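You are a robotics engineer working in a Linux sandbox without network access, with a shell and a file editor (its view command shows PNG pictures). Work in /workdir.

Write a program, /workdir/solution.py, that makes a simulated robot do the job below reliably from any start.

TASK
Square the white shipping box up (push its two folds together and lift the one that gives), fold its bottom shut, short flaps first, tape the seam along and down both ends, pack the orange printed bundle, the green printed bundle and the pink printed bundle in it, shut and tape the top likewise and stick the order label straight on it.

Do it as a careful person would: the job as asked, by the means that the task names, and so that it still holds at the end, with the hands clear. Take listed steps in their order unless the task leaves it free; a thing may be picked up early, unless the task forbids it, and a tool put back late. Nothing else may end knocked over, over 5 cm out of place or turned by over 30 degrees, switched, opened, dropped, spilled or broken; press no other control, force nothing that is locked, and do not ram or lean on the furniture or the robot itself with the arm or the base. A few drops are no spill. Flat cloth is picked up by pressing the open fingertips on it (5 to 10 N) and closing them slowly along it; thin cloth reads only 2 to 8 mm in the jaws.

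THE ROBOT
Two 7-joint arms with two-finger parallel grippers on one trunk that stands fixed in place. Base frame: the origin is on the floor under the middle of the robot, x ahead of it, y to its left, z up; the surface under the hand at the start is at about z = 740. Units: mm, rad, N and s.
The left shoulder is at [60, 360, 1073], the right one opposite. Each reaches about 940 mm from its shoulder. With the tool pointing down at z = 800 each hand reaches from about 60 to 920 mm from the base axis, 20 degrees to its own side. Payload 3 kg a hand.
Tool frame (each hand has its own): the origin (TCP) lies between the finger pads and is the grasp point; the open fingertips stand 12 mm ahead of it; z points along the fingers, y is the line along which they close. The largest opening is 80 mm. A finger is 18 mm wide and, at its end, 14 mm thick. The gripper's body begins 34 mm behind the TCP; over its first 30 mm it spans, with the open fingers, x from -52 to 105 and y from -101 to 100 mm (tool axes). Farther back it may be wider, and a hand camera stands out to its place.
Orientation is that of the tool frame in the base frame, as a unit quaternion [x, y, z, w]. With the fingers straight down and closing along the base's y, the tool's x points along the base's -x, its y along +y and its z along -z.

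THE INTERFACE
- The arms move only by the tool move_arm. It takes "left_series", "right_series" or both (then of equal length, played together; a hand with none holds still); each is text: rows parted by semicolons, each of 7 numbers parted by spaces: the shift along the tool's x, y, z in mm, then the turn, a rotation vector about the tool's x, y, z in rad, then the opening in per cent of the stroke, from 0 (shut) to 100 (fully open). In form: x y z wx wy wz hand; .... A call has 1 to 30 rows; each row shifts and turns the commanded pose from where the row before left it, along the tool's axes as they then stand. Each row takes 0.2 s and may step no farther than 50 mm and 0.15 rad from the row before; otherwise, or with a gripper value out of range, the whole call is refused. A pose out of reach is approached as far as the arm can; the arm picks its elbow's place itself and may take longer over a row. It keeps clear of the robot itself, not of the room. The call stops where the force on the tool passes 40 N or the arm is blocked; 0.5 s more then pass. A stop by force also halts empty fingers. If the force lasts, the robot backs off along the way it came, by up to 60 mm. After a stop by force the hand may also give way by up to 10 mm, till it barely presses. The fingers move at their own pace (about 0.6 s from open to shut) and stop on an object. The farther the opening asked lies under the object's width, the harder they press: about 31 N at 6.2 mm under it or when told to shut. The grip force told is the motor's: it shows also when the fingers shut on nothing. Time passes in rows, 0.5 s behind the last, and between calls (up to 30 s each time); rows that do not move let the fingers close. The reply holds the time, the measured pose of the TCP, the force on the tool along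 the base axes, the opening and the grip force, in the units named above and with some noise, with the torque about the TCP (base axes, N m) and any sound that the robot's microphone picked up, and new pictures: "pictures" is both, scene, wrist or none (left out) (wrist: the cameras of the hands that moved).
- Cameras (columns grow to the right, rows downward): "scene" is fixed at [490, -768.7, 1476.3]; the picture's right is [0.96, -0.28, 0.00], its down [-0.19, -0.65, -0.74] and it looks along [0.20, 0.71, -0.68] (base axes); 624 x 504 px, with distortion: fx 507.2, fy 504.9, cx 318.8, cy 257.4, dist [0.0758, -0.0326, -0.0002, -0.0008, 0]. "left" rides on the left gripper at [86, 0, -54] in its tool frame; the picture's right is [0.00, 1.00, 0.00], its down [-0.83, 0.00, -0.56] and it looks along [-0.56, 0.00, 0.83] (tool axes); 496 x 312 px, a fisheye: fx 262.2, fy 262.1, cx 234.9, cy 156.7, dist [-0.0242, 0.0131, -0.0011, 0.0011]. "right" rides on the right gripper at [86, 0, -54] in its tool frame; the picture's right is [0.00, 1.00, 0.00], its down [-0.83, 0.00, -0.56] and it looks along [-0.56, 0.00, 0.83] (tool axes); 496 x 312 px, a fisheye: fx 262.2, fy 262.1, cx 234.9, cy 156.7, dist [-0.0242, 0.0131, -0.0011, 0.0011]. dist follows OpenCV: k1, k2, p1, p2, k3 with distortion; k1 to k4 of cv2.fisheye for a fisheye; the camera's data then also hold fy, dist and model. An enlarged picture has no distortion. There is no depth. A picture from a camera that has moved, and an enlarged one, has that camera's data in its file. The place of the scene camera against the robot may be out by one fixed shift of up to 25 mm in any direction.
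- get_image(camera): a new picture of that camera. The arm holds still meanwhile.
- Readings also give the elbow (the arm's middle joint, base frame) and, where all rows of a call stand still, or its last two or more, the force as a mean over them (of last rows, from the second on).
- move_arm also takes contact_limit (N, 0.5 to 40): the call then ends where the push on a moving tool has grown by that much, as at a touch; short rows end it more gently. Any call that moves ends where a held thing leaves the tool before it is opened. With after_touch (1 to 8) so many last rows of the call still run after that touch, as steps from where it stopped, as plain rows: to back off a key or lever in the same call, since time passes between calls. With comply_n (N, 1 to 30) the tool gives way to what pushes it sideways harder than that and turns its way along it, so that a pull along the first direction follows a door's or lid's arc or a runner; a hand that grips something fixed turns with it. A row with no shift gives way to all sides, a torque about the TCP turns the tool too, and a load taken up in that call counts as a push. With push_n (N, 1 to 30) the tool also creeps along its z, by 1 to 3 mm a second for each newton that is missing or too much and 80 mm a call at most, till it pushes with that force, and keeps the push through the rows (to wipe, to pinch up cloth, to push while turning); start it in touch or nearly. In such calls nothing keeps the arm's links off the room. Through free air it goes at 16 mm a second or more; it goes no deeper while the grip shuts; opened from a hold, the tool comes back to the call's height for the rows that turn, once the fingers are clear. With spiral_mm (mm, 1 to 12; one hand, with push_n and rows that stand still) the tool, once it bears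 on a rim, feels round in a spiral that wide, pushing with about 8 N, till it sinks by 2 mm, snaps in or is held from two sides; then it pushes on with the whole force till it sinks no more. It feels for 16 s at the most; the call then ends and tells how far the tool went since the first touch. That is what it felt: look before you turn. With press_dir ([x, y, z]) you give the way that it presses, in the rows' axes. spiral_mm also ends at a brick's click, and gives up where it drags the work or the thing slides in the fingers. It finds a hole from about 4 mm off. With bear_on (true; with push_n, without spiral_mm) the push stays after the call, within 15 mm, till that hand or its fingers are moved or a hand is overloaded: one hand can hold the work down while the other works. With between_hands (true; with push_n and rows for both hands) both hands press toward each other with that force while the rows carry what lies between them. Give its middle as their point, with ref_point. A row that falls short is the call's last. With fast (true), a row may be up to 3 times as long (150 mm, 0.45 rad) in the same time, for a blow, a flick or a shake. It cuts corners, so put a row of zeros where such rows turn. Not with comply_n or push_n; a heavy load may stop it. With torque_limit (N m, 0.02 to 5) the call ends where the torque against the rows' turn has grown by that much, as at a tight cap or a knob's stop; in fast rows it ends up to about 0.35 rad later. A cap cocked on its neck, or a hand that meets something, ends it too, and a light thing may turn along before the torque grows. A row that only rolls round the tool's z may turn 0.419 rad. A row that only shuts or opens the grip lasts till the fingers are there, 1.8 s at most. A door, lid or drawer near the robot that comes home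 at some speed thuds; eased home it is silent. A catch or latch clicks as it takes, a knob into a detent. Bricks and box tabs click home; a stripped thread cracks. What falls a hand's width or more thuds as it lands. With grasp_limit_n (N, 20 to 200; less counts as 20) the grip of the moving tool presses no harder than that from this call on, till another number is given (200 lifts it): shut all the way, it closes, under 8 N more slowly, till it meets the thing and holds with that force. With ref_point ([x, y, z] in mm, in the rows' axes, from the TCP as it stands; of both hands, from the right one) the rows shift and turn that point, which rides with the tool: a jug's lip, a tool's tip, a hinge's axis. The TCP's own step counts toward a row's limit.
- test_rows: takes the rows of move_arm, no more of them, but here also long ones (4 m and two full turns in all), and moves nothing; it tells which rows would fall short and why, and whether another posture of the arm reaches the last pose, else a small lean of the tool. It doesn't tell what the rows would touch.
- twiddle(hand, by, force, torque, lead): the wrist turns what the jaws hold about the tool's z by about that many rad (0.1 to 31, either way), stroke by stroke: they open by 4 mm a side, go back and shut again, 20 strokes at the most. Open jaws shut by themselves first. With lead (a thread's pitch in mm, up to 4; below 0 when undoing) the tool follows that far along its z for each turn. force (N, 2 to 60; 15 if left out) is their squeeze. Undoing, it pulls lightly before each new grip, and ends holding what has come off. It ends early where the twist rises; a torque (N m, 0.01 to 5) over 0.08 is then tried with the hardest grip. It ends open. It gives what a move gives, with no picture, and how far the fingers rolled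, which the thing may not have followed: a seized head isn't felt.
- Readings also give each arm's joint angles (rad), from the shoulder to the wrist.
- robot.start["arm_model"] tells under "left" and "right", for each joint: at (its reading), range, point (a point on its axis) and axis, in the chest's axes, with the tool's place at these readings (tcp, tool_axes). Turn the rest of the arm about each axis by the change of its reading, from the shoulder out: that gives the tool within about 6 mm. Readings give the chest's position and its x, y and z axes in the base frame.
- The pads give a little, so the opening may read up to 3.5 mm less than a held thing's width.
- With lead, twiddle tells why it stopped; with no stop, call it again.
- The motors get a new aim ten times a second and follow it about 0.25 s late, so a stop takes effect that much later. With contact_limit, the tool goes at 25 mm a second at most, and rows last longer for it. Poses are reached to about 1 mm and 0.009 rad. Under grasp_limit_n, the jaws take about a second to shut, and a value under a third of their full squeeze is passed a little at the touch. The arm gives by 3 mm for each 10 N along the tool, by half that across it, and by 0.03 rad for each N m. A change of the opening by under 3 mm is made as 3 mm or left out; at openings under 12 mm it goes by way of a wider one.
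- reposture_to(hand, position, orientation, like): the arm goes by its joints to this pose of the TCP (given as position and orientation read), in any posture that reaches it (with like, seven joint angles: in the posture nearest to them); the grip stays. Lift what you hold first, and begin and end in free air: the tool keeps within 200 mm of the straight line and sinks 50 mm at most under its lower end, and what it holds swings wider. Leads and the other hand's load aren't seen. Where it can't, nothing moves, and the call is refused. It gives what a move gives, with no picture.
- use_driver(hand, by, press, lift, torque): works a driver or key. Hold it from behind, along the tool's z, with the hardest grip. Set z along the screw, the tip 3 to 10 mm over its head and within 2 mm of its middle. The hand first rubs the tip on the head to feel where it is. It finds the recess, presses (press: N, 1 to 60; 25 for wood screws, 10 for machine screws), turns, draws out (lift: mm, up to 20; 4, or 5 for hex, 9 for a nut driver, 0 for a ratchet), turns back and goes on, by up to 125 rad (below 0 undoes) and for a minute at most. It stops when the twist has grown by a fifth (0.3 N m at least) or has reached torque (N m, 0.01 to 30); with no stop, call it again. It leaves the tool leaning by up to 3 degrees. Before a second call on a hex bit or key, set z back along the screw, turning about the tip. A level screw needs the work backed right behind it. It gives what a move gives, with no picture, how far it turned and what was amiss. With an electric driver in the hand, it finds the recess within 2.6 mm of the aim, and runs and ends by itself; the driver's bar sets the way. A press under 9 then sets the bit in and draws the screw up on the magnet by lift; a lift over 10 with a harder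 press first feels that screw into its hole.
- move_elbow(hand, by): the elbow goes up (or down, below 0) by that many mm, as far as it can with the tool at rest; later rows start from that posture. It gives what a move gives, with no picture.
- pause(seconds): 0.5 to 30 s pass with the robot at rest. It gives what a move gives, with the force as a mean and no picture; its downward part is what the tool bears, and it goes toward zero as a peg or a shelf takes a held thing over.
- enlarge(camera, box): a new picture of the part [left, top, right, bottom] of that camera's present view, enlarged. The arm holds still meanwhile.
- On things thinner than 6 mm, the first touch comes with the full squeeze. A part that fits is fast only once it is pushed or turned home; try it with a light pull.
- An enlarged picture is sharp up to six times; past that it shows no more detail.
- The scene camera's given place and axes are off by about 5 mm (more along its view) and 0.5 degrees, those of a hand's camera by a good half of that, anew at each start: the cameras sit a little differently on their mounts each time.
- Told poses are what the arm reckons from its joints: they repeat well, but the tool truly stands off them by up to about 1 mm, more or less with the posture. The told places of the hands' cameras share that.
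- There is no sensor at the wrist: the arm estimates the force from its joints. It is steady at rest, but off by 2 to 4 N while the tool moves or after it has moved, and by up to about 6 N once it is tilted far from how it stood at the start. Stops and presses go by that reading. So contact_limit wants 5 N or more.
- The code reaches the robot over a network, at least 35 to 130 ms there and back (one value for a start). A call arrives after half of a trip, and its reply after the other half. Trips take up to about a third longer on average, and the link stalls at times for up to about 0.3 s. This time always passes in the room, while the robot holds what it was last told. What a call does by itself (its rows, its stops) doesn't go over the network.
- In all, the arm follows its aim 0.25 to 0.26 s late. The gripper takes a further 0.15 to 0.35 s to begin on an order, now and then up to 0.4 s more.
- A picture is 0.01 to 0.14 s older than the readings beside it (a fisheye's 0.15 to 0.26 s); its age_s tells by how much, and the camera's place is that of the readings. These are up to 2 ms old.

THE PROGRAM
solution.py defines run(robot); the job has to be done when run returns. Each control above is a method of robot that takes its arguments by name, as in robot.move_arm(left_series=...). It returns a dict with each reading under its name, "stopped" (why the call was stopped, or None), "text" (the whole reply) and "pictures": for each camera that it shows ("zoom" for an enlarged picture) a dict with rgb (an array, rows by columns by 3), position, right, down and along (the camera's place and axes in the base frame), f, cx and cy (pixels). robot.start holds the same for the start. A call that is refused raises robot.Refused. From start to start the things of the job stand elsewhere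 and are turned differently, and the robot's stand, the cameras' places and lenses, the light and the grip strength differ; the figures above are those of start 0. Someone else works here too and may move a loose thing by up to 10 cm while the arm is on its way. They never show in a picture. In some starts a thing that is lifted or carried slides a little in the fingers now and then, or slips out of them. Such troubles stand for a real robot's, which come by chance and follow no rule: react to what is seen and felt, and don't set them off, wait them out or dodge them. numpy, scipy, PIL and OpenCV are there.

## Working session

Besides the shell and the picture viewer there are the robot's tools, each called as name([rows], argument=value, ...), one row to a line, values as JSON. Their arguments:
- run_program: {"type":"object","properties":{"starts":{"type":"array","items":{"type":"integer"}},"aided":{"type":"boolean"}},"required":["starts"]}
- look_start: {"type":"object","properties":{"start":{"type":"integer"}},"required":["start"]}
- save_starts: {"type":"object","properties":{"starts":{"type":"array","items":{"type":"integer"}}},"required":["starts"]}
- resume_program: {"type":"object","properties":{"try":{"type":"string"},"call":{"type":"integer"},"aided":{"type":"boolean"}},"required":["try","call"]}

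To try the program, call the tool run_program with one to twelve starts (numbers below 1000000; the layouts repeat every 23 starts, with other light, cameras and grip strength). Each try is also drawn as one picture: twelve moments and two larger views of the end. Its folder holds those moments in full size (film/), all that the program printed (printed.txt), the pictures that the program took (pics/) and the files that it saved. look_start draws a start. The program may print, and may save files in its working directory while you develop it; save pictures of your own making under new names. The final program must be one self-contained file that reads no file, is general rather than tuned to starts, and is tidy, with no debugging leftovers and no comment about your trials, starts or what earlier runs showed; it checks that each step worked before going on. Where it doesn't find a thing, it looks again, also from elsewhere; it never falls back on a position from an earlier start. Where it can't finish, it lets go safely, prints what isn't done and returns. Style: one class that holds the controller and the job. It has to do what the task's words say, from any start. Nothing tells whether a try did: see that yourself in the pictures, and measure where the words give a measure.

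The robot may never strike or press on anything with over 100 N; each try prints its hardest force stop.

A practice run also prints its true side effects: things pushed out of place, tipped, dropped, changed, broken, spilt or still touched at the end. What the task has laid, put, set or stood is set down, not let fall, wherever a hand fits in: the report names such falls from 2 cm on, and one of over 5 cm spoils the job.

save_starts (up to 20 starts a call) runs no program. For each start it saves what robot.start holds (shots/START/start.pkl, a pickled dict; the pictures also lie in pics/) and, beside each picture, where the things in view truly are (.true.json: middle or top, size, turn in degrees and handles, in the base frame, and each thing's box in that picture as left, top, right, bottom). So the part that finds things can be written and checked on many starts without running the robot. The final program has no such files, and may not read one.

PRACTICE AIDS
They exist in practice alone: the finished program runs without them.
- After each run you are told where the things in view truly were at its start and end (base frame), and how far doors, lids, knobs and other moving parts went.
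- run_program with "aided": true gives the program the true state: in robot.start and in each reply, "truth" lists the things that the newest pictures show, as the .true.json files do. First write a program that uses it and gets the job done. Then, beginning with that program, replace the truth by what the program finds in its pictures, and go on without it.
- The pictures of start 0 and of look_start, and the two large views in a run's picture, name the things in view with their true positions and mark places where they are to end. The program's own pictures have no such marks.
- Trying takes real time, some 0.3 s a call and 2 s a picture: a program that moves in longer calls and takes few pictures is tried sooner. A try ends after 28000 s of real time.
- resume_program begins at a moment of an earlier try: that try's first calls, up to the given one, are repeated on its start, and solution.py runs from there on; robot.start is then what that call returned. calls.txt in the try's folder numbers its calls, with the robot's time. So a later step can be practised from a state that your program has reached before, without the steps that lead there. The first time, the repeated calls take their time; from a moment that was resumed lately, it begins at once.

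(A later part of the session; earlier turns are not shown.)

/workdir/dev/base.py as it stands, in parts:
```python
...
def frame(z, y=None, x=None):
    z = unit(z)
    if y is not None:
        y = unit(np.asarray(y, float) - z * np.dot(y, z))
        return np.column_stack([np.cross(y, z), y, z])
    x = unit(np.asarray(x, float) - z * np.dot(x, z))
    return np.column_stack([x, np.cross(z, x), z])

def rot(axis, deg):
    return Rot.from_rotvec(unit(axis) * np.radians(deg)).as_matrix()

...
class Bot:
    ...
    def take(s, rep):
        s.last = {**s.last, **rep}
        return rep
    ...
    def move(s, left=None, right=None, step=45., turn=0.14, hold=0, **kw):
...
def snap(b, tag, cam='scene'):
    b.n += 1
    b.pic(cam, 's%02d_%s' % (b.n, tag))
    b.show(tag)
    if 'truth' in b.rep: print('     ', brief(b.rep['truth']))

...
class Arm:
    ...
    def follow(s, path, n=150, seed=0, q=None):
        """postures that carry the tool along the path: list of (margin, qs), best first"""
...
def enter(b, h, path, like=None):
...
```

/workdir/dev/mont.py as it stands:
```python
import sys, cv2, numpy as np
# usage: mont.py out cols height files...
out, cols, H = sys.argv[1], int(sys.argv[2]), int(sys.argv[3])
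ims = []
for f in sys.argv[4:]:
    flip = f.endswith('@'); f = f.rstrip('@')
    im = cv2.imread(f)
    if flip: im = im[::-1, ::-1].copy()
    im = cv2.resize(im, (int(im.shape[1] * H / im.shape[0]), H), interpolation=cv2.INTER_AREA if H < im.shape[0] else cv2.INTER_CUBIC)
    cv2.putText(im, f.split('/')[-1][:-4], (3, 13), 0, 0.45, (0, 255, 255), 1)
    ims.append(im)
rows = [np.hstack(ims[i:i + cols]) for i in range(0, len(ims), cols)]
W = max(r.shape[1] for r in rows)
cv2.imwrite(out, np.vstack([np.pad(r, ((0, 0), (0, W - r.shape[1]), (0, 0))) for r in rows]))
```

```bash
cd /workdir; ls; ls runs; cat dev/base.py; cat dev/e1.py
```

```text
dev
pics
runs
shots
solution.py
start0
002_start0
003_start0
004_start0
005_start0
006_start0
007_start0
008_start0
009_start0
010_start0
011_start0
012_start0
013_start0
014_start0
015_start0
import numpy as np, cv2, json, pickle
from scipy.spatial.transform import Rotation as Rot, Slerp
np.set_printoptions(precision=1, suppress=True, linewidth=200)

def unit(v):
    v = np.asarray(v, float)
    return v / np.linalg.norm(v)

def frame(z, y=None, x=None):
    z = unit(z)
    if y is not None:
        y = unit(np.asarray(y, float) - z * np.dot(y, z))
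        return np.column_stack([np.cross(y, z), y, z])
    x = unit(np.asarray(x, float) - z * np.dot(x, z))
    return np.column_stack([x, np.cross(z, x), z])

def rot(axis, deg):
    return Rot.from_rotvec(unit(axis) * np.radians(deg)).as_matrix()

DOWN = frame([0, 0, -1], y=[0, 1, 0])

class Bot:
    def __init__(s, robot):
        s.r = robot
        s.last = robot.start
        s.grip = {h: 0. if robot.start[h + '_gripper_force'] > 1 else float(np.clip(robot.start[h + '_width'] / 0.8, 0, 100)) for h in ('left', 'right')}
        s.cmd = {h: (s.pos(h), s.ori(h)) for h in ('left', 'right')}
        s.n = 0
    def pos(s, h): return np.array(s.last[h + '_position'], float)
    def ori(s, h): return Rot.from_quat(s.last[h + '_orientation']).as_matrix()
    def force(s, h): return np.array(s.last[h + '_contact_force'], float)
    def take(s, rep):
        s.last = {**s.last, **rep}
        return rep
    def sync(s, *hands):
        for h in hands or ('left', 'right'): s.cmd[h] = (s.pos(h), s.ori(h))
    def show(s, tag=''):
        o = [tag, 't=%.0f' % s.last['time'], str(s.last.get('stopped') or '')[:62]]
        for h in ('left', 'right'):
            o.append('%s%s f%s w%.0f e%.0f' % (h[0].upper(), np.round(s.pos(h)).astype(int), s.force(h), s.last[h + '_width'], np.linalg.norm(s.pos(h) - s.cmd[h][0])))
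        print(' '.join(' '.join(o).split()))
    def move(s, left=None, right=None, step=45., turn=0.14, hold=0, **kw):
        ways = {h: w for h, w in (('left', left), ('right', right)) if w is not None}
        ways = {h: [w] if isinstance(w, tuple) else list(w) for h, w in ways.items()}
        n = max(len(w) for w in ways.values())
        cur = {h: s.cmd[h] for h in ways}
        poses = {h: [] for h in ways}
        for i in range(n):
            seg = {}
            for h, w in ways.items():
                p, R, g = (tuple(w[min(i, len(w) - 1)]) + (None, None))[:3]
                p = cur[h][0] if p is None else np.asarray(p, float)
                R = cur[h][1] if R is None else R
                if g is not None: s.grip[h] = g
                seg[h] = (p, R, Rot.from_matrix(cur[h][1].T @ R).as_rotvec())
            k = max(1, *[int(np.ceil(max(np.linalg.norm(seg[h][0] - cur[h][0]) / step, np.linalg.norm(seg[h][2]) / turn))) for h in ways])
            for h in ways:
                for j in range(1, k + 1):
                    poses[h].append((cur[h][0] + (seg[h][0] - cur[h][0]) * j / k, cur[h][1] @ Rot.from_rotvec(seg[h][2] * j / k).as_matrix(), s.grip[h]))
                cur[h] = seg[h][:2]
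        for h in ways: poses[h] += [poses[h][-1]] * hold
        total = len(next(iter(poses.values())))
        for a in range(0, total, 30):
            args = {}
            for h in ways:
                p0, R0 = s.cmd[h]
                rows = []
                for p, R, g in poses[h][a:a + 30]:
                    d = R0.T @ (p - p0); w = Rot.from_matrix(R0.T @ R).as_rotvec()
                    rows.append('%.3f %.3f %.3f %.6f %.6f %.6f %.1f' % (*d, *w, g))
                    p0, R0 = p, R
                s.cmd[h] = (p0, R0)
                args[h + '_series'] = '; '.join(rows)
            rep = s.take(s.r.move_arm(**args, **kw))
            tail = rep['text'].split('chest axes')[-1].split('\n')[1:]
            tail = [t for t in tail if not t.startswith('stops so far')]
            if tail and not rep['stopped']: print('   note:', ' '.join(tail)[:300])
            if rep['stopped']:
                s.sync(*ways)
                break
        return rep
    def repost(s, h, p, R, like=None):
        kw = {} if like is None else dict(like=list(map(float, like)))
        rep = s.take(s.r.reposture_to(hand=h, position=list(map(float, p)), orientation=list(map(float, Rot.from_matrix(R).as_quat())), **kw))
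        s.sync(h)
        return rep
    def pic(s, cam, name=None, box=None):
        rep = s.r.get_image(camera=cam) if box is None else s.r.enlarge(camera=cam, box=box)
        p = rep['pictures'][cam if box is None else 'zoom']
        if name:
            cv2.imwrite(name + '.png', p['rgb'][:, :, ::-1]); pickle.dump(p, open(name + '.pkl', 'wb'))
        s.rep = rep
        return p
    def look(s, h, target, dist, along, right=(0, 1, 0)):
        along = unit(along); right = unit(np.asarray(right, float) - along * np.dot(right, along)); down = np.cross(along, right)
        C = np.column_stack([right, down, along]); Ct = np.column_stack([[0, 1, 0], unit([-0.826, 0, -0.563]), unit([-0.563, 0, 0.826])])
        R = C @ Ct.T
        return np.asarray(target, float) - along * dist - R @ np.array([86., 0, -54]), R

def project(c, P):
    P = np.atleast_2d(np.asarray(P, float)) - c['position']
    x, y, z = P @ c['right'], P @ c['down'], P @ c['along']
    m = c.get('model'); k = c.get('dist')
    if m == 'fisheye':
        r = np.hypot(x, y) + 1e-12; t = np.arctan2(r, z)
        d = t * (1 + k[0] * t**2 + k[1] * t**4 + k[2] * t**6 + k[3] * t**8) / r
        u, v = x * d, y * d
    else:
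        u, v = x / z, y / z
        if m:
            r2 = u * u + v * v; g = 1 + k[0] * r2 + k[1] * r2**2 + k[4] * r2**3
            u, v = u * g + 2 * k[2] * u * v + k[3] * (r2 + 2 * u * u), v * g + k[2] * (r2 + 2 * v * v) + 2 * k[3] * u * v
    return np.column_stack([c['f'] * u + c['cx'], c.get('fy', c['f']) * v + c['cy']])

def zoom(b, h, name, P, half):
    c = b.r.start['pictures']['scene'] if h == 'scene' and 'scene' in b.r.start.get('pictures', {}) else b.pic(h)
    u, v = project(c, P)[0]
    H, W = c['rgb'].shape[:2]
    return b.pic(h, name, [int(max(0, u - half)), int(max(0, v - half)), int(min(W, u + half)), int(min(H, v + half))])

def brief(truth):
    o = []
    for t in truth:
        n = t['name']
        if n == 'white shipping box': o.insert(0, 'BOX%s y%.0f t%.0f' % ([int(v) for v in t['centre']], t['yaw'], t['tilt']))
        elif 'now' in t: o.append(''.join(w[0] for w in n.split()[3:]).replace('bw', 'Bw') + '=%.0f' % t['now'])
    return ' '.join(sorted(o))

def snap(b, tag, cam='scene'):
    b.n += 1
    b.pic(cam, 's%02d_%s' % (b.n, tag))
    b.show(tag)
    if 'truth' in b.rep: print('     ', brief(b.rep['truth']))

def rays(c, uv):
    uv = np.atleast_2d(np.asarray(uv, float))
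    K = np.array([[c['f'], 0, c['cx']], [0, c.get('fy', c['f']), c['cy']], [0, 0, 1]])
    m = c.get('model')
    if m == 'fisheye': n = cv2.fisheye.undistortPoints(uv[:, None], K, np.asarray(c['dist'], float))[:, 0]
    else: n = cv2.undistortPoints(uv[:, None], K, np.asarray(c['dist'], float) if m else None)[:, 0]
    d = n[:, :1] * c['right'] + n[:, 1:] * c['down'] + c['along']
    return d / np.linalg.norm(d, axis=1, keepdims=True)

def on_plane(c, uv, z):
    d = rays(c, uv)
    return c['position'] + d * ((z - c['position'][2]) / d[:, 2:])

def triangulate(obs):
    A = np.zeros((3, 3)); v = np.zeros(3)
    for c, uv in obs:
        d = rays(c, uv)[0]; M = np.eye(3) - np.outer(d, d); A += M; v += M @ c['position']
    return np.linalg.solve(A, v)

def ortho(c, origin, ex, ey, nx, ny):
    g = np.asarray(origin, float) + np.arange(nx)[None, :, None] * np.asarray(ex, float) + np.arange(ny)[:, None, None] * np.asarray(ey, float)
    uv = project(c, g.reshape(-1, 3)).reshape(ny, nx, 2).astype(np.float32)
    return cv2.remap(c['rgb'], uv[..., 0], uv[..., 1], cv2.INTER_LINEAR)

def gun_truth(b, cam='scene'):
    for t in b.rep['truth']:
        if t['name'] == 'red tape gun': print('   gun', t['centre'], t['yaw'], t['tilt'], t['handles'], 'in tool', b.ori('right').T @ (np.array(t['handles'][0]) - b.pos('right')), b.ori('right').T @ (np.array(t['centre']) - b.pos('right')))
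        elif 'tape' in t['name']: print('   ', t)

def part(b, name):
    for cam in ('scene', 'left', 'right'):
        if cam != 'scene' or not hasattr(b, 'rep'): b.pic(cam)
        for t in b.rep['truth']:
            if t['name'] == ('white shipping box ' + name).strip(): return t

class Arm:
    def __init__(s, start, h):
        m = start['arm_model'][h]
        s.h = h; s.q0 = np.array(m['at']); s.lo, s.hi = np.array(m['range']).T
        s.pt = np.array(m['point']) + [0, 0, 1073.1]; s.ax = np.array([unit(a) for a in m['axis']])
        s.tcp = np.array(m['tcp']) + [0, 0, 1073.1]; s.R0 = Rot.from_matrix(np.array(m['tool_axes']).T).as_matrix()
        s.K = np.array([[[0, -a[2], a[1]], [a[2], 0, -a[0]], [-a[1], a[0], 0]] for a in s.ax]); s.K2 = s.K @ s.K
    def fk(s, q):
        """q: (n,7) -> p (n,3), R (n,3,3), joint points (n,7,3), axes (n,7,3)"""
        d = np.atleast_2d(q) - s.q0; n = len(d)
        R = np.tile(np.eye(3), (n, 1, 1)); t = np.zeros((n, 3)); P = []; A = []
        for i in range(7):
            P.append(R @ s.pt[i] + t); A.append(R @ s.ax[i])
            E = np.eye(3) + np.sin(d[:, i])[:, None, None] * s.K[i] + (1 - np.cos(d[:, i]))[:, None, None] * s.K2[i]
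            R = R @ E; t = P[-1] - R @ s.pt[i]
        return R @ s.tcp + t, R @ s.R0, np.stack(P, 1), np.stack(A, 1)
    def margin(s, q): return np.minimum(q - s.lo, s.hi - q).min(-1)
    def ik(s, p, R, q, iters=40, center=0.):
        q = np.atleast_2d(q).astype(float).copy()
        for it in range(iters):
            fp, fR, P, A = s.fk(q)
            e = np.hstack([(p - fp) / 400, Rot.from_matrix(R @ fR.transpose(0, 2, 1)).as_rotvec()])
            J = np.concatenate([np.cross(A, fp[:, None] - P) / 400, A], 2).transpose(0, 2, 1)
            Ji = J.transpose(0, 2, 1) @ np.linalg.inv(J @ J.transpose(0, 2, 1) + 1e-3 * np.eye(6))
            dq = (Ji @ e[..., None])[..., 0]
            if center and it < iters - 4:
                g = center * (np.exp(-(q - s.lo) / 0.25) - np.exp(-(s.hi - q) / 0.25))
                dq += g - (Ji @ (J @ g[..., None]))[..., 0]
            dq *= np.minimum(1, 0.4 / (np.abs(dq).max(1, keepdims=True) + 1e-9))
            q = np.clip(q + dq, s.lo, s.hi)
        fp, fR, P, A = s.fk(q)
        err = np.linalg.norm(p - fp, axis=1) + 200 * np.linalg.norm(Rot.from_matrix(R @ fR.transpose(0, 2, 1)).as_rotvec(), axis=1)
        return q, err
    def follow(s, path, n=150, seed=0, q=None):
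        """postures that carry the tool along the path: list of (margin, qs), best first"""
        rng = np.random.default_rng(seed)
        q = rng.uniform(s.lo, s.hi, (n, 7)) if q is None else np.atleast_2d(q)
        q, err = s.ik(path[0][0], path[0][1], q, 50, 0.3)
        q = q[err < 2]; qs = [q]; ok = np.ones(len(q), bool)
        if not len(q): return []
        for w in path[1:]:
            q2, err = s.ik(w[0], w[1], q, 10, 0.1)
            ok &= (err < 2) & (np.abs(q2 - q).max(1) < 0.8); q = q2; qs.append(q)
        qs = np.stack(qs, 1)[ok]
        out = []
        for Q in sorted(qs, key=lambda Q: -s.margin(Q).min()):
            if all(np.abs(Q[0] - o[1][0]).max() > 1.0 for o in out): out.append((s.margin(Q).min(), Q))
        return out
    def report(s, path, **k):
        res = s.follow(path, **k)
        if not res: print('   none')
        for m, Q in res[:5]:
            P = s.fk(Q)[2]
            print('   m=%.2f q0=%s q1=%s elbow=%s minz(elbow,wrist)=%.0f %.0f' % (m, np.array2string(Q[0], precision=2), np.array2string(Q[-1], precision=2), P[0, 3].round(), P[:, 3, 2].min(), P[:, 5, 2].min()))
        return res

def arms(b):
    if not hasattr(b, 'arm'):
        st = b.r.start if 'arm_model' in b.r.start else pickle.load(open('/workdir/shots/0/start.pkl', 'rb'))
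        b.arm = {h: Arm(st, h) for h in ('left', 'right')}
    return b.arm

def enter(b, h, path, like=None):
    A = arms(b)[h]
    q = np.array(b.last[h + '_joint angles'])
    if like is None:
        res = A.follow(path)
        sg = 1 if h == 'left' else -1
        def score(r):
            P = A.fk(r[1])[2]
            return min(r[0], 0.45) - 0.05 * np.abs(r[1][0] - q).sum() + min(0, (sg * P[:, 3, 1]).min() - 200) / 500 + min(0, P[:, 3, 2].min() - 1100) / 500
        like = max(res, key=score)[1][0]
    rep = b.repost(h, path[0][0], path[0][1], like)
    print('   enter', h, np.array2string(np.array(rep[h + '_joint angles']), precision=2), rep['stopped'] or '')
def run(robot):
    b = Bot(robot)
    B = np.array([494, -62, 743.])
    def pin(th, back=0, g=None, dz=0):
        t = np.radians(th); e = np.array([0, -np.cos(t), np.sin(t)]); o = np.array([0, -np.sin(t), -np.cos(t)])
        return (B + 80 * e + 1.7 * o + [-back, -100 * max(0, -np.cos(t)), dz], frame([1, 0, 0], x=e), g)
    def sweep(a, c, **k):
        b.move(right=[pin(t, **k) for t in np.linspace(a, c, int(abs(c - a) / 4) + 2)], hold=2)
    def probe(th):
        b.move(right=pin(th, 0, 80), hold=4); snap(b, 'let'); print(b.last['right_joint angles'])
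    sweep(90, 130); snap(b, 'o130'); print(b.last['right_ft_torque'])
    sweep(130, 70); probe(70); b.move(right=pin(70, 0, 0), hold=4)
    sweep(70, 130); b.take(robot.pause(seconds=30)); sweep(130, 70); probe(70); b.move(right=pin(70, 0, 0), hold=4)
    sweep(70, 160); snap(b, 'o160'); print(b.last['right_ft_torque'])
    sweep(160, 85); probe(85)
    b.move(right=pin(85, 60, 80), step=10); snap(b, 'free')
    b.take(robot.pause(seconds=30)); snap(b, 'later')
```

resume_program(try="015_start0", call=25, aided=true)

```text
start 0: the program ran to its end; ended at 153 s after 21 calls; force stops 2, the hardest at 49 N; side effects: none; picture: runs/016_start0/film.png
truly, at the start (base frame, mm): white shipping box middle [703.0, 70.0, 742.0], turned -90.0 degrees; orange printed bundle middle [728.0, 265.0, 754.0], turned 1.0 degrees; white shipping box inside top [663.0, 70.0, 823.0], turned -90.0 degrees; green printed bundle middle [734.0, 340.0, 754.0], turned -1.0 degrees; pink printed bundle middle [692.0, 502.0, 754.0], turned 147.0 degrees; order label middle [773.0, -465.0, 815.0], turned -90.0 degrees; white shipping box right bottom flap middle [621.0, -145.0, 745.0], turned to -0.0 degrees (shut 90.0, open 0.0); white shipping box right wall middle [703.0, -145.0, 745.0], turned to 2.0 degrees (shut 90.0, open 0.0); red tape gun middle [742.0, -326.0, 769.0], turned 2.0 degrees; white shipping box back bottom flap middle [617.0, -90.0, 751.0], turned to 0.0 degrees (shut 90.0, open 0.0); white shipping box back wall middle [703.0, -90.0, 751.0], turned to 178.0 degrees (shut 90.0, open 0.0); white shipping box right top flap middle [785.0, -145.0, 745.0], turned to -0.0 degrees (shut 90.0, open 0.0); white shipping box back top flap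 middle [789.0, -90.0, 751.0], turned to 0.0 degrees (shut 90.0, open 0.0); white shipping box left bottom flap middle [621.0, 125.0, 748.0], turned to 0.0 degrees (shut 90.0, open 0.0); label feeder middle [799.0, -465.0, 777.0], turned -90.0 degrees; white shipping box left wall middle [703.0, 125.0, 748.0], turned to 2.0 degrees (shut 90.0, open 0.0)
truly, at the end (base frame, mm): white shipping box middle [607.0, 14.0, 742.0], turned -90.0 degrees; orange printed bundle middle [728.0, 265.0, 754.0], turned 1.0 degrees; white shipping box inside top [567.0, 14.0, 823.0], turned -90.0 degrees; green printed bundle middle [734.0, 340.0, 754.0], turned -1.0 degrees; pink printed bundle middle [692.0, 502.0, 754.0], turned 147.0 degrees; order label middle [773.0, -465.0, 815.0], turned -90.0 degrees; white shipping box right bottom flap middle [525.0, -121.0, 823.0], turned to 1.5 degrees (shut 90.0, open 0.0); white shipping box front bottom flap middle [520.0, 14.0, 743.0], turned to 1.2 degrees (shut 90.0, open 0.0); white shipping box back bottom flap middle [520.0, 16.0, 905.0], turned to 0.0 degrees (shut 90.0, open 0.0); white shipping box right wall middle [607.0, -122.0, 824.0], turned to 90.5 degrees (shut 90.0, open 0.0); white shipping box back wall middle [607.0, 16.0, 905.0], turned to 89.5 degrees (shut 90.0, open 0.0); white shipping box left bottom flap middle [524.0, 152.0, 824.0], turned to 0.3 degrees (shut 90.0, open 0.0); white shipping box right top flap middle [689.0, -122.0, 824.0], turned to 0.0 degrees (shut 90.0, open 0.0); white shipping box left wall middle [607.0, 152.0, 824.0], turned to 90.5 degrees (shut 90.0, open 0.0); white shipping box front top flap middle [693.0, 14.0, 742.0], turned to 0.3 degrees (shut 90.0, open 0.0); white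 shipping box back top flap middle [693.0, 16.0, 905.0], turned to 0.0 degrees (shut 90.0, open 0.0)
truly, parts that move: white shipping box right bottom flap turns from 90 (shut) to 0 (open) degrees: -0 at the start, -1.3 to 2.6 on the way, 1.5 at the end; white shipping box right wall turns from 90 (shut) to 0 (open) degrees: 2 at the start, 2 to 135 on the way, 90.5 at the end; white shipping box back bottom flap turns from 90 (shut) to 0 (open) degrees: 0 at the start, 0 to 0 on the way, 0 at the end; white shipping box back wall turns from 90 (shut) to 0 (open) degrees: 178 at the start, 45 to 178 on the way, 89.5 at the end; white shipping box right top flap turns from 90 (shut) to 0 (open) degrees: -0 at the start, -0 to -0 on the way, 0 at the end; white shipping box back top flap turns from 90 (shut) to 0 (open) degrees: 0 at the start, 0 to 0 on the way, 0 at the end; white shipping box left bottom flap turns from 90 (shut) to 0 (open) degrees: 0 at the start, 0 to 0.3 on the way, 0.3 at the end; white shipping box left wall turns from 90 (shut) to 0 (open) degrees: 2 at the start, 2 to 135 on the way, 90.5 at the end
o130 t=57 L[421 380 950] f[-1.5 0.9 0.5] w0 e0 R[494 -76 805] f[-2.1 -0.9 -3.3] w3 e0
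      BOX[603, 10, 742] y-89 t0 Bw=50 bbf=0 btf=0 fbf=0 ftf=0 lbf=0 lw=130 rbf=1 rtf=-0 rw=130
[0.08, -0.69, 0.11]
let t=64 L[421 380 950] f[-1.6 0.6 0.5] w0 e0 R[494 -91 817] f[-1.5 -1.1 -5.7] w64 e1
      BOX[604, 74, 742] y-90 t0 Bw=117 bbf=0 btf=0 fbf=0 ftf=0 lbf=0 lw=63 rbf=-0 rtf=-0 rw=63
[1.117, 0.63, -0.222, 2.47, -2.204, 1.433, 0.38]
let t=108 L[421 380 950] f[-1.8 0.5 0.3] w0 e0 R[494 -91 818] f[-1.3 -1.1 -5.6] w64 e1
      BOX[606, 73, 742] y-88 t0 Bw=110 bbf=0 btf=0 fbf=1 ftf=0 lbf=0 lw=70 rbf=1 rtf=-0 rw=70
[1.115, 0.632, -0.22, 2.468, -2.203, 1.442, 0.382]
o160 t=116 stopped in row 23 (right hand): the force on the tool passed i L[421 380 950] f[-1.8 0.6 0.2] w0 e0 R[493 -78 795] f[-2.3 -3.6 -2.8] w6 e0
      BOX[611, 8, 747] y-88 t4 Bw=45 bbf=0 btf=0 fbf=2 ftf=0 lbf=0 lw=135 rbf=0 rtf=-0 rw=135
[0.49, -0.85, 0.15]
let t=120 L[421 380 950] f[-2.4 0.7 0.3] w0 e0 R[494 -70 822] f[-2.9 -1.3 -5.1] w64 e1
      BOX[611, 14, 742] y-88 t0 Bw=70 bbf=0 btf=0 fbf=1 ftf=0 lbf=0 lw=110 rbf=2 rtf=0 rw=110
[1.131, 0.625, -0.213, 2.436, -2.182, 1.414, 0.066]
free t=122 L[421 380 950] f[-2.4 0.7 0.2] w0 e0 R[434 -70 822] f[-1. -2.5 -5.3] w64 e1
      BOX[607, 14, 742] y-90 t0 Bw=88 bbf=0 btf=0 fbf=1 ftf=0 lbf=0 lw=92 rbf=2 rtf=0 rw=92
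later t=153 L[421 380 950] f[-2.4 0.7 0.3] w0 e0 R[434 -70 822] f[-1.2 -2.4 -5.4] w64 e1
      BOX[607, 14, 742] y-90 t0 Bw=90 bbf=0 btf=0 fbf=1 ftf=0 lbf=0 lw=90 rbf=2 rtf=0 rw=90
```

View /workdir/start0/pics/000_scene.png

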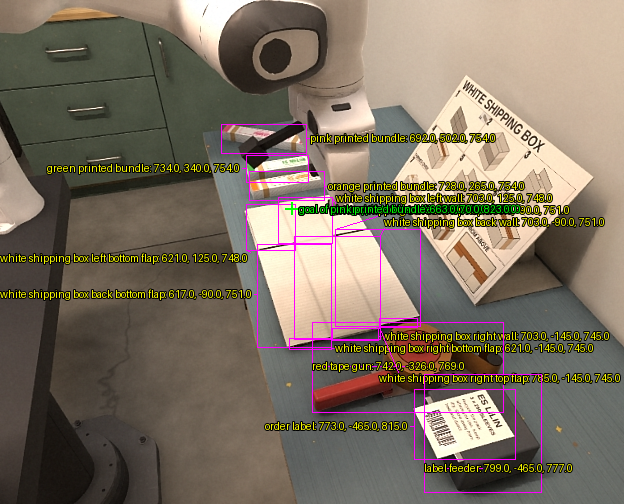

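```bash
cd /workdir; cat runs/013_start0/solution.py | sed -n '/^def run/,$p'; tail -5 runs/016_start0/calls.txt | cut -c1-150; cat > dev/k1.py <<'E'
exec(open('/workdir/dev/base.py').read())
st=pickle.load(open('/workdir/shots/0/start.pkl','rb'))
A={h:Arm(st,h) for h in ('left','right')}
print(A['right'].lo.round(2),A['right'].hi.round(2))
np.set_printoptions(precision=2)
print(A['right'].lo,A['right'].hi)
for x0 in (500,600):
 for cam in (1,-1):
  for yaw in (80,-80):
   for h,sg in (('left',1),('right',-1)):
    path=[]
    R0=frame([1,0,0],x=[0,0,cam])
    for a in np.linspace(0,90,7):
        path.append((np.array([x0+(700-x0)*a/90,sg*135,865+(1000-865)*a/90]),rot([0,1,0],a)@R0))
    for a in np.linspace(0,yaw,7)[1:]:
        path.append((np.array([700,0,1000])+rot([0,0,1],a)@[0,sg*135,0],rot([0,0,1],a)@rot([0,1,0],90)@R0))
    r=A[h].follow(path)
    print(x0,cam,yaw,h,[(round(m,2),Q[0].round(1).tolist()) for m,Q in r[:2]])
E
python3 dev/k1.py
```

```text
def run(robot):
    b = Bot(robot)
    Q = rot([0, 0, 1], 5.3); up = Q[:, 2]
    B = np.array([673.5, 74, 743.]) - 135 * Q[:, 1]
    def hands(al, be, pre, ll=0, lr=0, shift=0, yaw=5.3, lift=0):
        Q = rot([0, 0, 1], yaw); u = Q[:, 1]; n = Q[:, 0]
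        RL = Q @ frame([0, 0, -1], x=[0, 1, 0]); RR = Q @ rot([0, 1, 0], -10) @ frame([0, 0, -1], x=[0, -1, 0])
        a, c = np.radians(al), np.radians(be); w = 3.4 * np.sin((a + c) / 2) * 1.2
        O = B + [shift, 0, lift]
        A = O + 270 * (np.cos(a) * u + np.sin(a) * up); C = O + 160 * (-np.cos(c) * u + np.sin(c) * up) - 12 * n
        d = unit(A - C)
        L, R = rot(n, -ll) @ RL, rot(n, lr) @ RR
        return (A + (w - pre) * d + L @ [9, 0, -11], L, 0), (C - (w - pre) * d + R @ [9, 0, -7 - 3 * min(1, be / 10)], R, 0)
    def go(seq, step=8):
        hs = [hands(*q) for q in seq]
        b.move(left=[h[0] for h in hs], right=[h[1] for h in hs], step=step, hold=1)
    l, r = hands(0, 2, -8)
    b.move(left=[(b.pos('left') + 40 * up,), (l[0] + 50 * up, l[1], 0), l], right=[(None,), (r[0] + 80 * up, r[1], 0), r])
    go([(0, 2, 10)], 3)
    go([(0, 6, 10), (0, 12, 9), (0, 20, 6), (4, 22, 6)], 4)
    go([(4, 22, 6, 0, 0, -80, 0)], 5); snap(b, 'carried')
    go([(a, c, p, l, 0, -80, 0) for a, c, p, l in [(10, 30, 3, 0), (15, 35, 3, 0), (25, 45, 3, 10), (35, 55, 3, 15), (42, 65, 3, 20)]]); snap(b, 'open')
    go([(a, c, p, l, 0, -80, 0) for a, c, p, l in [(35, 55, 2, 15), (25, 45, 2, 10), (15, 40, 2, 0), (1, 38, 2, 0), (1, 32, -6, 0)]]); snap(b, 'down')
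    b.move(left=(b.cmd['left'][0] + [0, 5, 150],), right=(b.cmd['right'][0] + [0, -15, 100],), step=20)
    b.move(left=([500, 350, 1000],), right=([450, -250, 950],)); snap(b, 'free')
    for nm in ('', 'right wall', 'right bottom flap'): print(part(b, nm))
42 120.2 s get_image
43 122.0 s move_arm
44 122.0 s get_image
45 152.6 s pause
46 152.6 s get_image
[-2.9 -1.7 -2.9  0.1 -2.9 -0.6 -3.6] [2.9 1.7 2.9 3.  2.9 3.1 2.1]
[-2.86 -1.73 -2.86  0.1  -2.86 -0.58 -3.65] [2.86 1.73 2.86 3.04 2.86 3.12 2.08]
500 1 80 left [(np.float64(0.05), [2.8, -0.7, -2.2, 2.7, -2.8, 1.8, -0.5])]
500 1 80 right []
500 1 -80 left []
500 1 -80 right [(np.float64(0.05), [2.8, -0.7, -2.2, 2.7, -2.8, 1.8, -0.5])]
500 -1 80 left []
500 -1 80 right []
500 -1 -80 left []
500 -1 -80 right []
600 1 80 left []
600 1 80 right []
600 1 -80 left []
600 1 -80 right []
600 -1 80 left []
600 -1 80 right []
600 -1 -80 left []
600 -1 -80 right []
```

```bash
cd /workdir; cat > dev/k1.py <<'E'
exec(open('/workdir/dev/base.py').read())
st=pickle.load(open('/workdir/shots/0/start.pkl','rb'))
A={h:Arm(st,h) for h in ('left','right')}
np.set_printoptions(precision=2)
def pose(sg,c,half,yaw,roll,t):
    Q=rot([0,0,1],yaw)@rot([0,1,0],roll)
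    n=np.array([0,-sg,0.]); d=np.array([0,0,-1.]); t=np.radians(t)
    R=Q@frame(np.cos(t)*n+np.sin(t)*d,x=-d)
    return (np.array(c)+Q@[0,sg*half,0]-12*R[:,2],R)
def rep(tag,f):
    for h,sg in (('left',1),('right',-1)):
        r=A[h].follow(f(sg))
        print(tag,h,[(float(round(m,2)),Q[0].round(1).tolist()) for m,Q in r[:2]])
for t in (0,25):
  for yaw in (45,-45):
    rep('tip t%d yaw%d'%(t,yaw),lambda sg:[pose(sg,[650,0,850+30*min(1,s)],137,yaw*max(0,s-1),-90+90*min(1,s),t) for s in np.linspace(0,2,13)])
for r0,r1 in ((180,0),(-180,0)):
  for half in (83,):
    rep('flip %d'%r0,lambda sg:[pose(sg,[650,0,870+90*np.sin(np.pi*s)-80*s],half,0,r0+(r1-r0)*s,30*s*s) for s in np.linspace(0,1,13)])
E
python3 dev/k1.py
```

```text
tip t0 yaw45 left [(0.48, [2.3, -1.2, -2.2, 1.9, 0.8, 0.9, -0.8]), (0.45, [-0.8, 1.2, 0.9, 1.8, 0.9, 1.0, -0.9])]
tip t0 yaw45 right []
tip t0 yaw-45 left []
tip t0 yaw-45 right [(0.48, [2.3, -1.2, -2.2, 1.9, 0.8, 0.9, -0.8]), (0.45, [-0.8, 1.2, 0.9, 1.8, 0.9, 1.0, -0.9])]
tip t25 yaw45 left [(0.24, [0.7, 0.8, -0.6, 2.1, 2.3, 1.7, -1.1]), (0.22, [-2.3, -0.9, 2.4, 2.2, 2.5, 1.8, -1.0])]
tip t25 yaw45 right []
tip t25 yaw-45 left []
tip t25 yaw-45 right [(0.24, [0.7, 0.8, -0.6, 2.1, 2.3, 1.7, -1.1]), (0.22, [-2.3, -0.9, 2.4, 2.2, 2.5, 1.8, -1.0])]
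flip 180 left []
flip 180 right []
flip -180 left [(0.93, [0.1, 0.8, -0.0, 1.8, 1.7, 1.5, -2.6]), (0.55, [-2.3, -1.1, 2.3, 1.9, 2.3, 2.1, -2.4])]
flip -180 right [(0.93, [0.1, 0.8, -0.0, 1.8, 1.7, 1.5, -2.6]), (0.55, [-2.3, -1.1, 2.3, 1.9, 2.3, 2.1, -2.4])]
```

```bash
cd /workdir; cat > dev/e1.py <<'E'
def sq(sg, c, half, yaw, roll, t, g=75):
    Q = rot([0, 0, 1], yaw) @ rot([0, 1, 0], roll)
    n = np.array([0, -sg, 0.]); d = np.array([0, 0, -1.]); t = np.radians(t)
    R = Q @ frame(np.cos(t) * n + np.sin(t) * d, x=-d)
    return (np.array(c, float) + Q @ [0, sg * half, 0] + R @ [9 * min(1, t * 10), 0, -12], R, g)
def run(robot):
    b = Bot(robot)
    c = np.array([607, 15, 854.]); T = 25
    b.move(right=([400, -250, 950],))
    def way(s):
        a = np.radians(90 * s)
        return [607 + 73 * s, 15, 742 + 129 * np.sin(a) + 112 * np.cos(a) + 12 * min(1, 8 * s, 8 * (1 - s))]
    for h, sg in (('left', 1), ('right', -1)):
        path = [sq(sg, c + [0, 0, 120], 190, 0, -90, T)] + [sq(sg, way(s), 137, 0, -90 + 90 * s, T) for s in np.linspace(0, 1, 7)]
        enter(b, h, path)
    snap(b, 'in')
    def both(seq, **k): b.move(left=[sq(1, *q) for q in seq], right=[sq(-1, *q) for q in seq], **k)
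    both([(c, 170, 0, -90, T), (c, 145, 0, -90, T)], step=20); snap(b, 'near')
    both([(c, 134, 0, -90, T)], step=3, hold=2); snap(b, 'sq')
    both([(way(s), 134, 0, -90 + 90 * s, T) for s in np.linspace(0, .5, 9)], hold=2); snap(b, 'half')
    both([(way(s), 134, 0, -90 + 90 * s, T) for s in np.linspace(.5, 1, 9)], hold=2); snap(b, 'up')
    both([(way(1), 150, 0, 0, T)], step=3, hold=2); snap(b, 'let')
    both([(np.add(way(1), [0, 0, 130]), 220, 0, 0, T)]); snap(b, 'free')
    b.take(robot.pause(seconds=20)); snap(b, 'later')
E
cat dev/base.py dev/e1.py > solution.py
```

```text
(no output)
```

resume_program(try="016_start0", call=46, aided=true)

```text
start 0: the program ran to its end; ended at 202 s after 18 calls; force stops 3, the hardest at 49 N; side effects: none; picture: runs/017_start0/film.png
truly, at the start (base frame, mm): white shipping box middle [703.0, 70.0, 742.0], turned -90.0 degrees; orange printed bundle middle [728.0, 265.0, 754.0], turned 1.0 degrees; white shipping box inside top [663.0, 70.0, 823.0], turned -90.0 degrees; green printed bundle middle [734.0, 340.0, 754.0], turned -1.0 degrees; pink printed bundle middle [692.0, 502.0, 754.0], turned 147.0 degrees; order label middle [773.0, -465.0, 815.0], turned -90.0 degrees; white shipping box right bottom flap middle [621.0, -145.0, 745.0], turned to -0.0 degrees (shut 90.0, open 0.0); white shipping box right wall middle [703.0, -145.0, 745.0], turned to 2.0 degrees (shut 90.0, open 0.0); red tape gun middle [742.0, -326.0, 769.0], turned 2.0 degrees; white shipping box back bottom flap middle [617.0, -90.0, 751.0], turned to 0.0 degrees (shut 90.0, open 0.0); white shipping box back wall middle [703.0, -90.0, 751.0], turned to 178.0 degrees (shut 90.0, open 0.0); white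 shipping box right top flap middle [785.0, -145.0, 745.0], turned to -0.0 degrees (shut 90.0, open 0.0); white shipping box back top flap middle [789.0, -90.0, 751.0], turned to 0.0 degrees (shut 90.0, open 0.0); white shipping box left bottom flap middle [621.0, 125.0, 748.0], turned to 0.0 degrees (shut 90.0, open 0.0); label feeder middle [799.0, -465.0, 777.0], turned -90.0 degrees; white shipping box left wall middle [703.0, 125.0, 748.0], turned to 2.0 degrees (shut 90.0, open 0.0)
truly, at the end (base frame, mm): orange printed bundle middle [728.0, 265.0, 754.0], turned 1.0 degrees; green printed bundle middle [734.0, 340.0, 754.0], turned -1.0 degrees; pink printed bundle middle [692.0, 502.0, 754.0], turned 147.0 degrees; order label middle [773.0, -465.0, 815.0], turned -90.0 degrees; white shipping box left wall middle [712.0, 165.0, 822.0], turned to 77.5 degrees (shut 90.0, open 0.0); white shipping box right bottom flap middle [695.0, -108.0, 824.0], turned to 18.1 degrees (shut 90.0, open 0.0); white shipping box left bottom flap middle [632.0, 145.0, 822.0], turned to 1.0 degrees (shut 90.0, open 0.0); white shipping box left top flap middle [792.0, 184.0, 822.0], turned to -0.2 degrees (shut 90.0, open 0.0); white shipping box back bottom flap middle [664.0, -5.0, 903.0], turned to -1.7 degrees (shut 90.0, open 0.0); white shipping box right wall middle [776.0, -101.0, 821.0], turned to 77.5 degrees (shut 90.0, open 0.0); white shipping box back wall middle [748.0, 15.0, 902.0], turned to 102.5 degrees (shut 90.0, open 0.0); white shipping box back top flap middle [832.0, 35.0, 902.0], turned to 0.0 degrees (shut 90.0, open 0.0); red tape gun middle [742.0, -326.0, 769.0], turned 2.0 degrees; white shipping box right top flap middle [856.0, -81.0, 821.0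], turned to 1.1 degrees (shut 90.0, open 0.0); white shipping box front bottom flap middle [656.0, 28.0, 743.0], turned to 1.2 degrees (shut 90.0, open 0.0); label feeder middle [799.0, -465.0, 777.0], turned -90.0 degrees
truly, parts that move: white shipping box right bottom flap turns from 90 (shut) to 0 (open) degrees: -0 at the start, -1.3 to 34.5 on the way, 18.1 at the end; white shipping box right wall turns from 90 (shut) to 0 (open) degrees: 2 at the start, 2 to 135 on the way, 77.5 at the end; white shipping box back bottom flap turns from 90 (shut) to 0 (open) degrees: 0 at the start, -1.7 to 0.2 on the way, -1.7 at the end; white shipping box back wall turns from 90 (shut) to 0 (open) degrees: 178 at the start, 45 to 178 on the way, 102.5 at the end; white shipping box right top flap turns from 90 (shut) to 0 (open) degrees: -0 at the start, -0 to 1.1 on the way, 1.1 at the end; white shipping box back top flap turns from 90 (shut) to 0 (open) degrees: 0 at the start, 0 to 0 on the way, 0 at the end; white shipping box left bottom flap turns from 90 (shut) to 0 (open) degrees: 0 at the start, 0 to 1 on the way, 1 at the end; white shipping box left wall turns from 90 (shut) to 0 (open) degrees: 2 at the start, 2 to 135 on the way, 77.5 at the end
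   enter left [-0.24  0.27  0.19  2.4   1.89  1.36 -1.14] 
   enter right [ 0.84  0.39 -0.84  2.42  2.12  1.59 -1.04] 
in t=166 L[594 212 974] f[-3.2 3.6 -4.2] w0 e0 R[ 594 -182 974] f[-3.4 0.1 -4.6] w64 e0
      BOX[637, 13, 742] y-79 t0 Bw=90 bbf=0 btf=0 fbf=1 lbf=0 ltf=0 lw=90 rbf=2 rtf=0 rw=90
near t=168 L[593 169 854] f[-1.7 8.5 -4.5] w60 e2 R[ 593 -139 853] f[-2.7 -4.9 -4.3] w60 e2
      BOX[639, 21, 742] y-80 t0 Bw=90 bbf=0 btf=0 fbf=1 lbf=0 ltf=0 lw=90 rbf=7 rtf=0 rw=90
sq t=170 L[594 161 854] f[-1. 16.1 -4.1] w60 e5 R[ 594 -132 853] f[ -2.8 -10.6 -2.6] w60 e6
      BOX[638, 14, 742] y-80 t0 Bw=90 bbf=0 btf=0 fbf=1 lbf=0 ltf=0 lw=90 rbf=34 rtf=0 rw=90
half t=173 L[634 160 934] f[-3.3 10.5 -6.1] w60 e4 R[ 634 -130 934] f[-4. -7.7 -2.2] w60 e4
      BOX[625, 14, 808] y-81 t30 Bw=90 bbf=0 btf=0 fbf=1 ftf=6 lbf=0 ltf=0 lw=90 rbf=34 rtf=0 rw=90
up t=175 stopped in row 8 (right hand): the force on the tool passed it L[668 164 923] f[-2.3 6.7 -6.1] w60 e0 R[ 671 -137 932] f[-1.2 -3. -2.6] w60 e0
      BOX[647, 25, 819] y-80 t39 Bw=100 bbf=-1 fbf=1 ftf=2 lbf=1 ltf=-0 lw=80 rbf=18 rtf=1 rw=80
let t=179 L[679 169 887] f[-2.2 2.6 -3.6] w60 e4 R[ 678 -141 886] f[-1.6 0.2 -2.4] w60 e3
      BOX[740, 49, 742] y-77 t0 Bw=102 bbf=-2 btf=0 fbf=1 lbf=1 ltf=-0 lw=78 rbf=18 rtf=1 rw=78
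free t=182 L[ 680 240 1017] f[-3. 2.4 -4.5] w60 e4 R[ 680 -211 1016] f[-2.9 -0.3 -1.4] w60 e2
      BOX[740, 49, 742] y-77 t0 Bw=102 bbf=-2 btf=0 lbf=1 ltf=-0 lw=78 rbf=18 rtf=1 rw=78
later t=202 L[ 680 240 1017] f[-3. 2.4 -4.5] w60 e4 R[ 680 -211 1016] f[-2.9 -0.3 -1.5] w60 e2
      BOX[740, 49, 742] y-77 t0 Bw=102 bbf=-2 btf=0 lbf=1 ltf=-0 lw=78 rbf=18 rtf=1 rw=78
```

```bash
cd /workdir; python3 dev/mont.py /tmp/m.png 3 400 runs/017_start0/s0[1-6]*.png; cat runs/017_start0/calls.txt | tail -20
```

```text
45 152.6 s pause
46 152.6 s get_image
47 154.8 s move_arm
48 158.1 s reposture_to
49 165.7 s reposture_to
50 165.8 s get_image
51 168.1 s move_arm
52 168.2 s get_image
53 170.0 s move_arm
54 170.0 s get_image
55 172.8 s move_arm
56 172.9 s get_image
57 175.0 s move_arm
58 175.0 s get_image
59 179.4 s move_arm
60 179.5 s get_image
61 181.6 s move_arm
62 181.7 s get_image
63 202.2 s pause
64 202.3 s get_image
```

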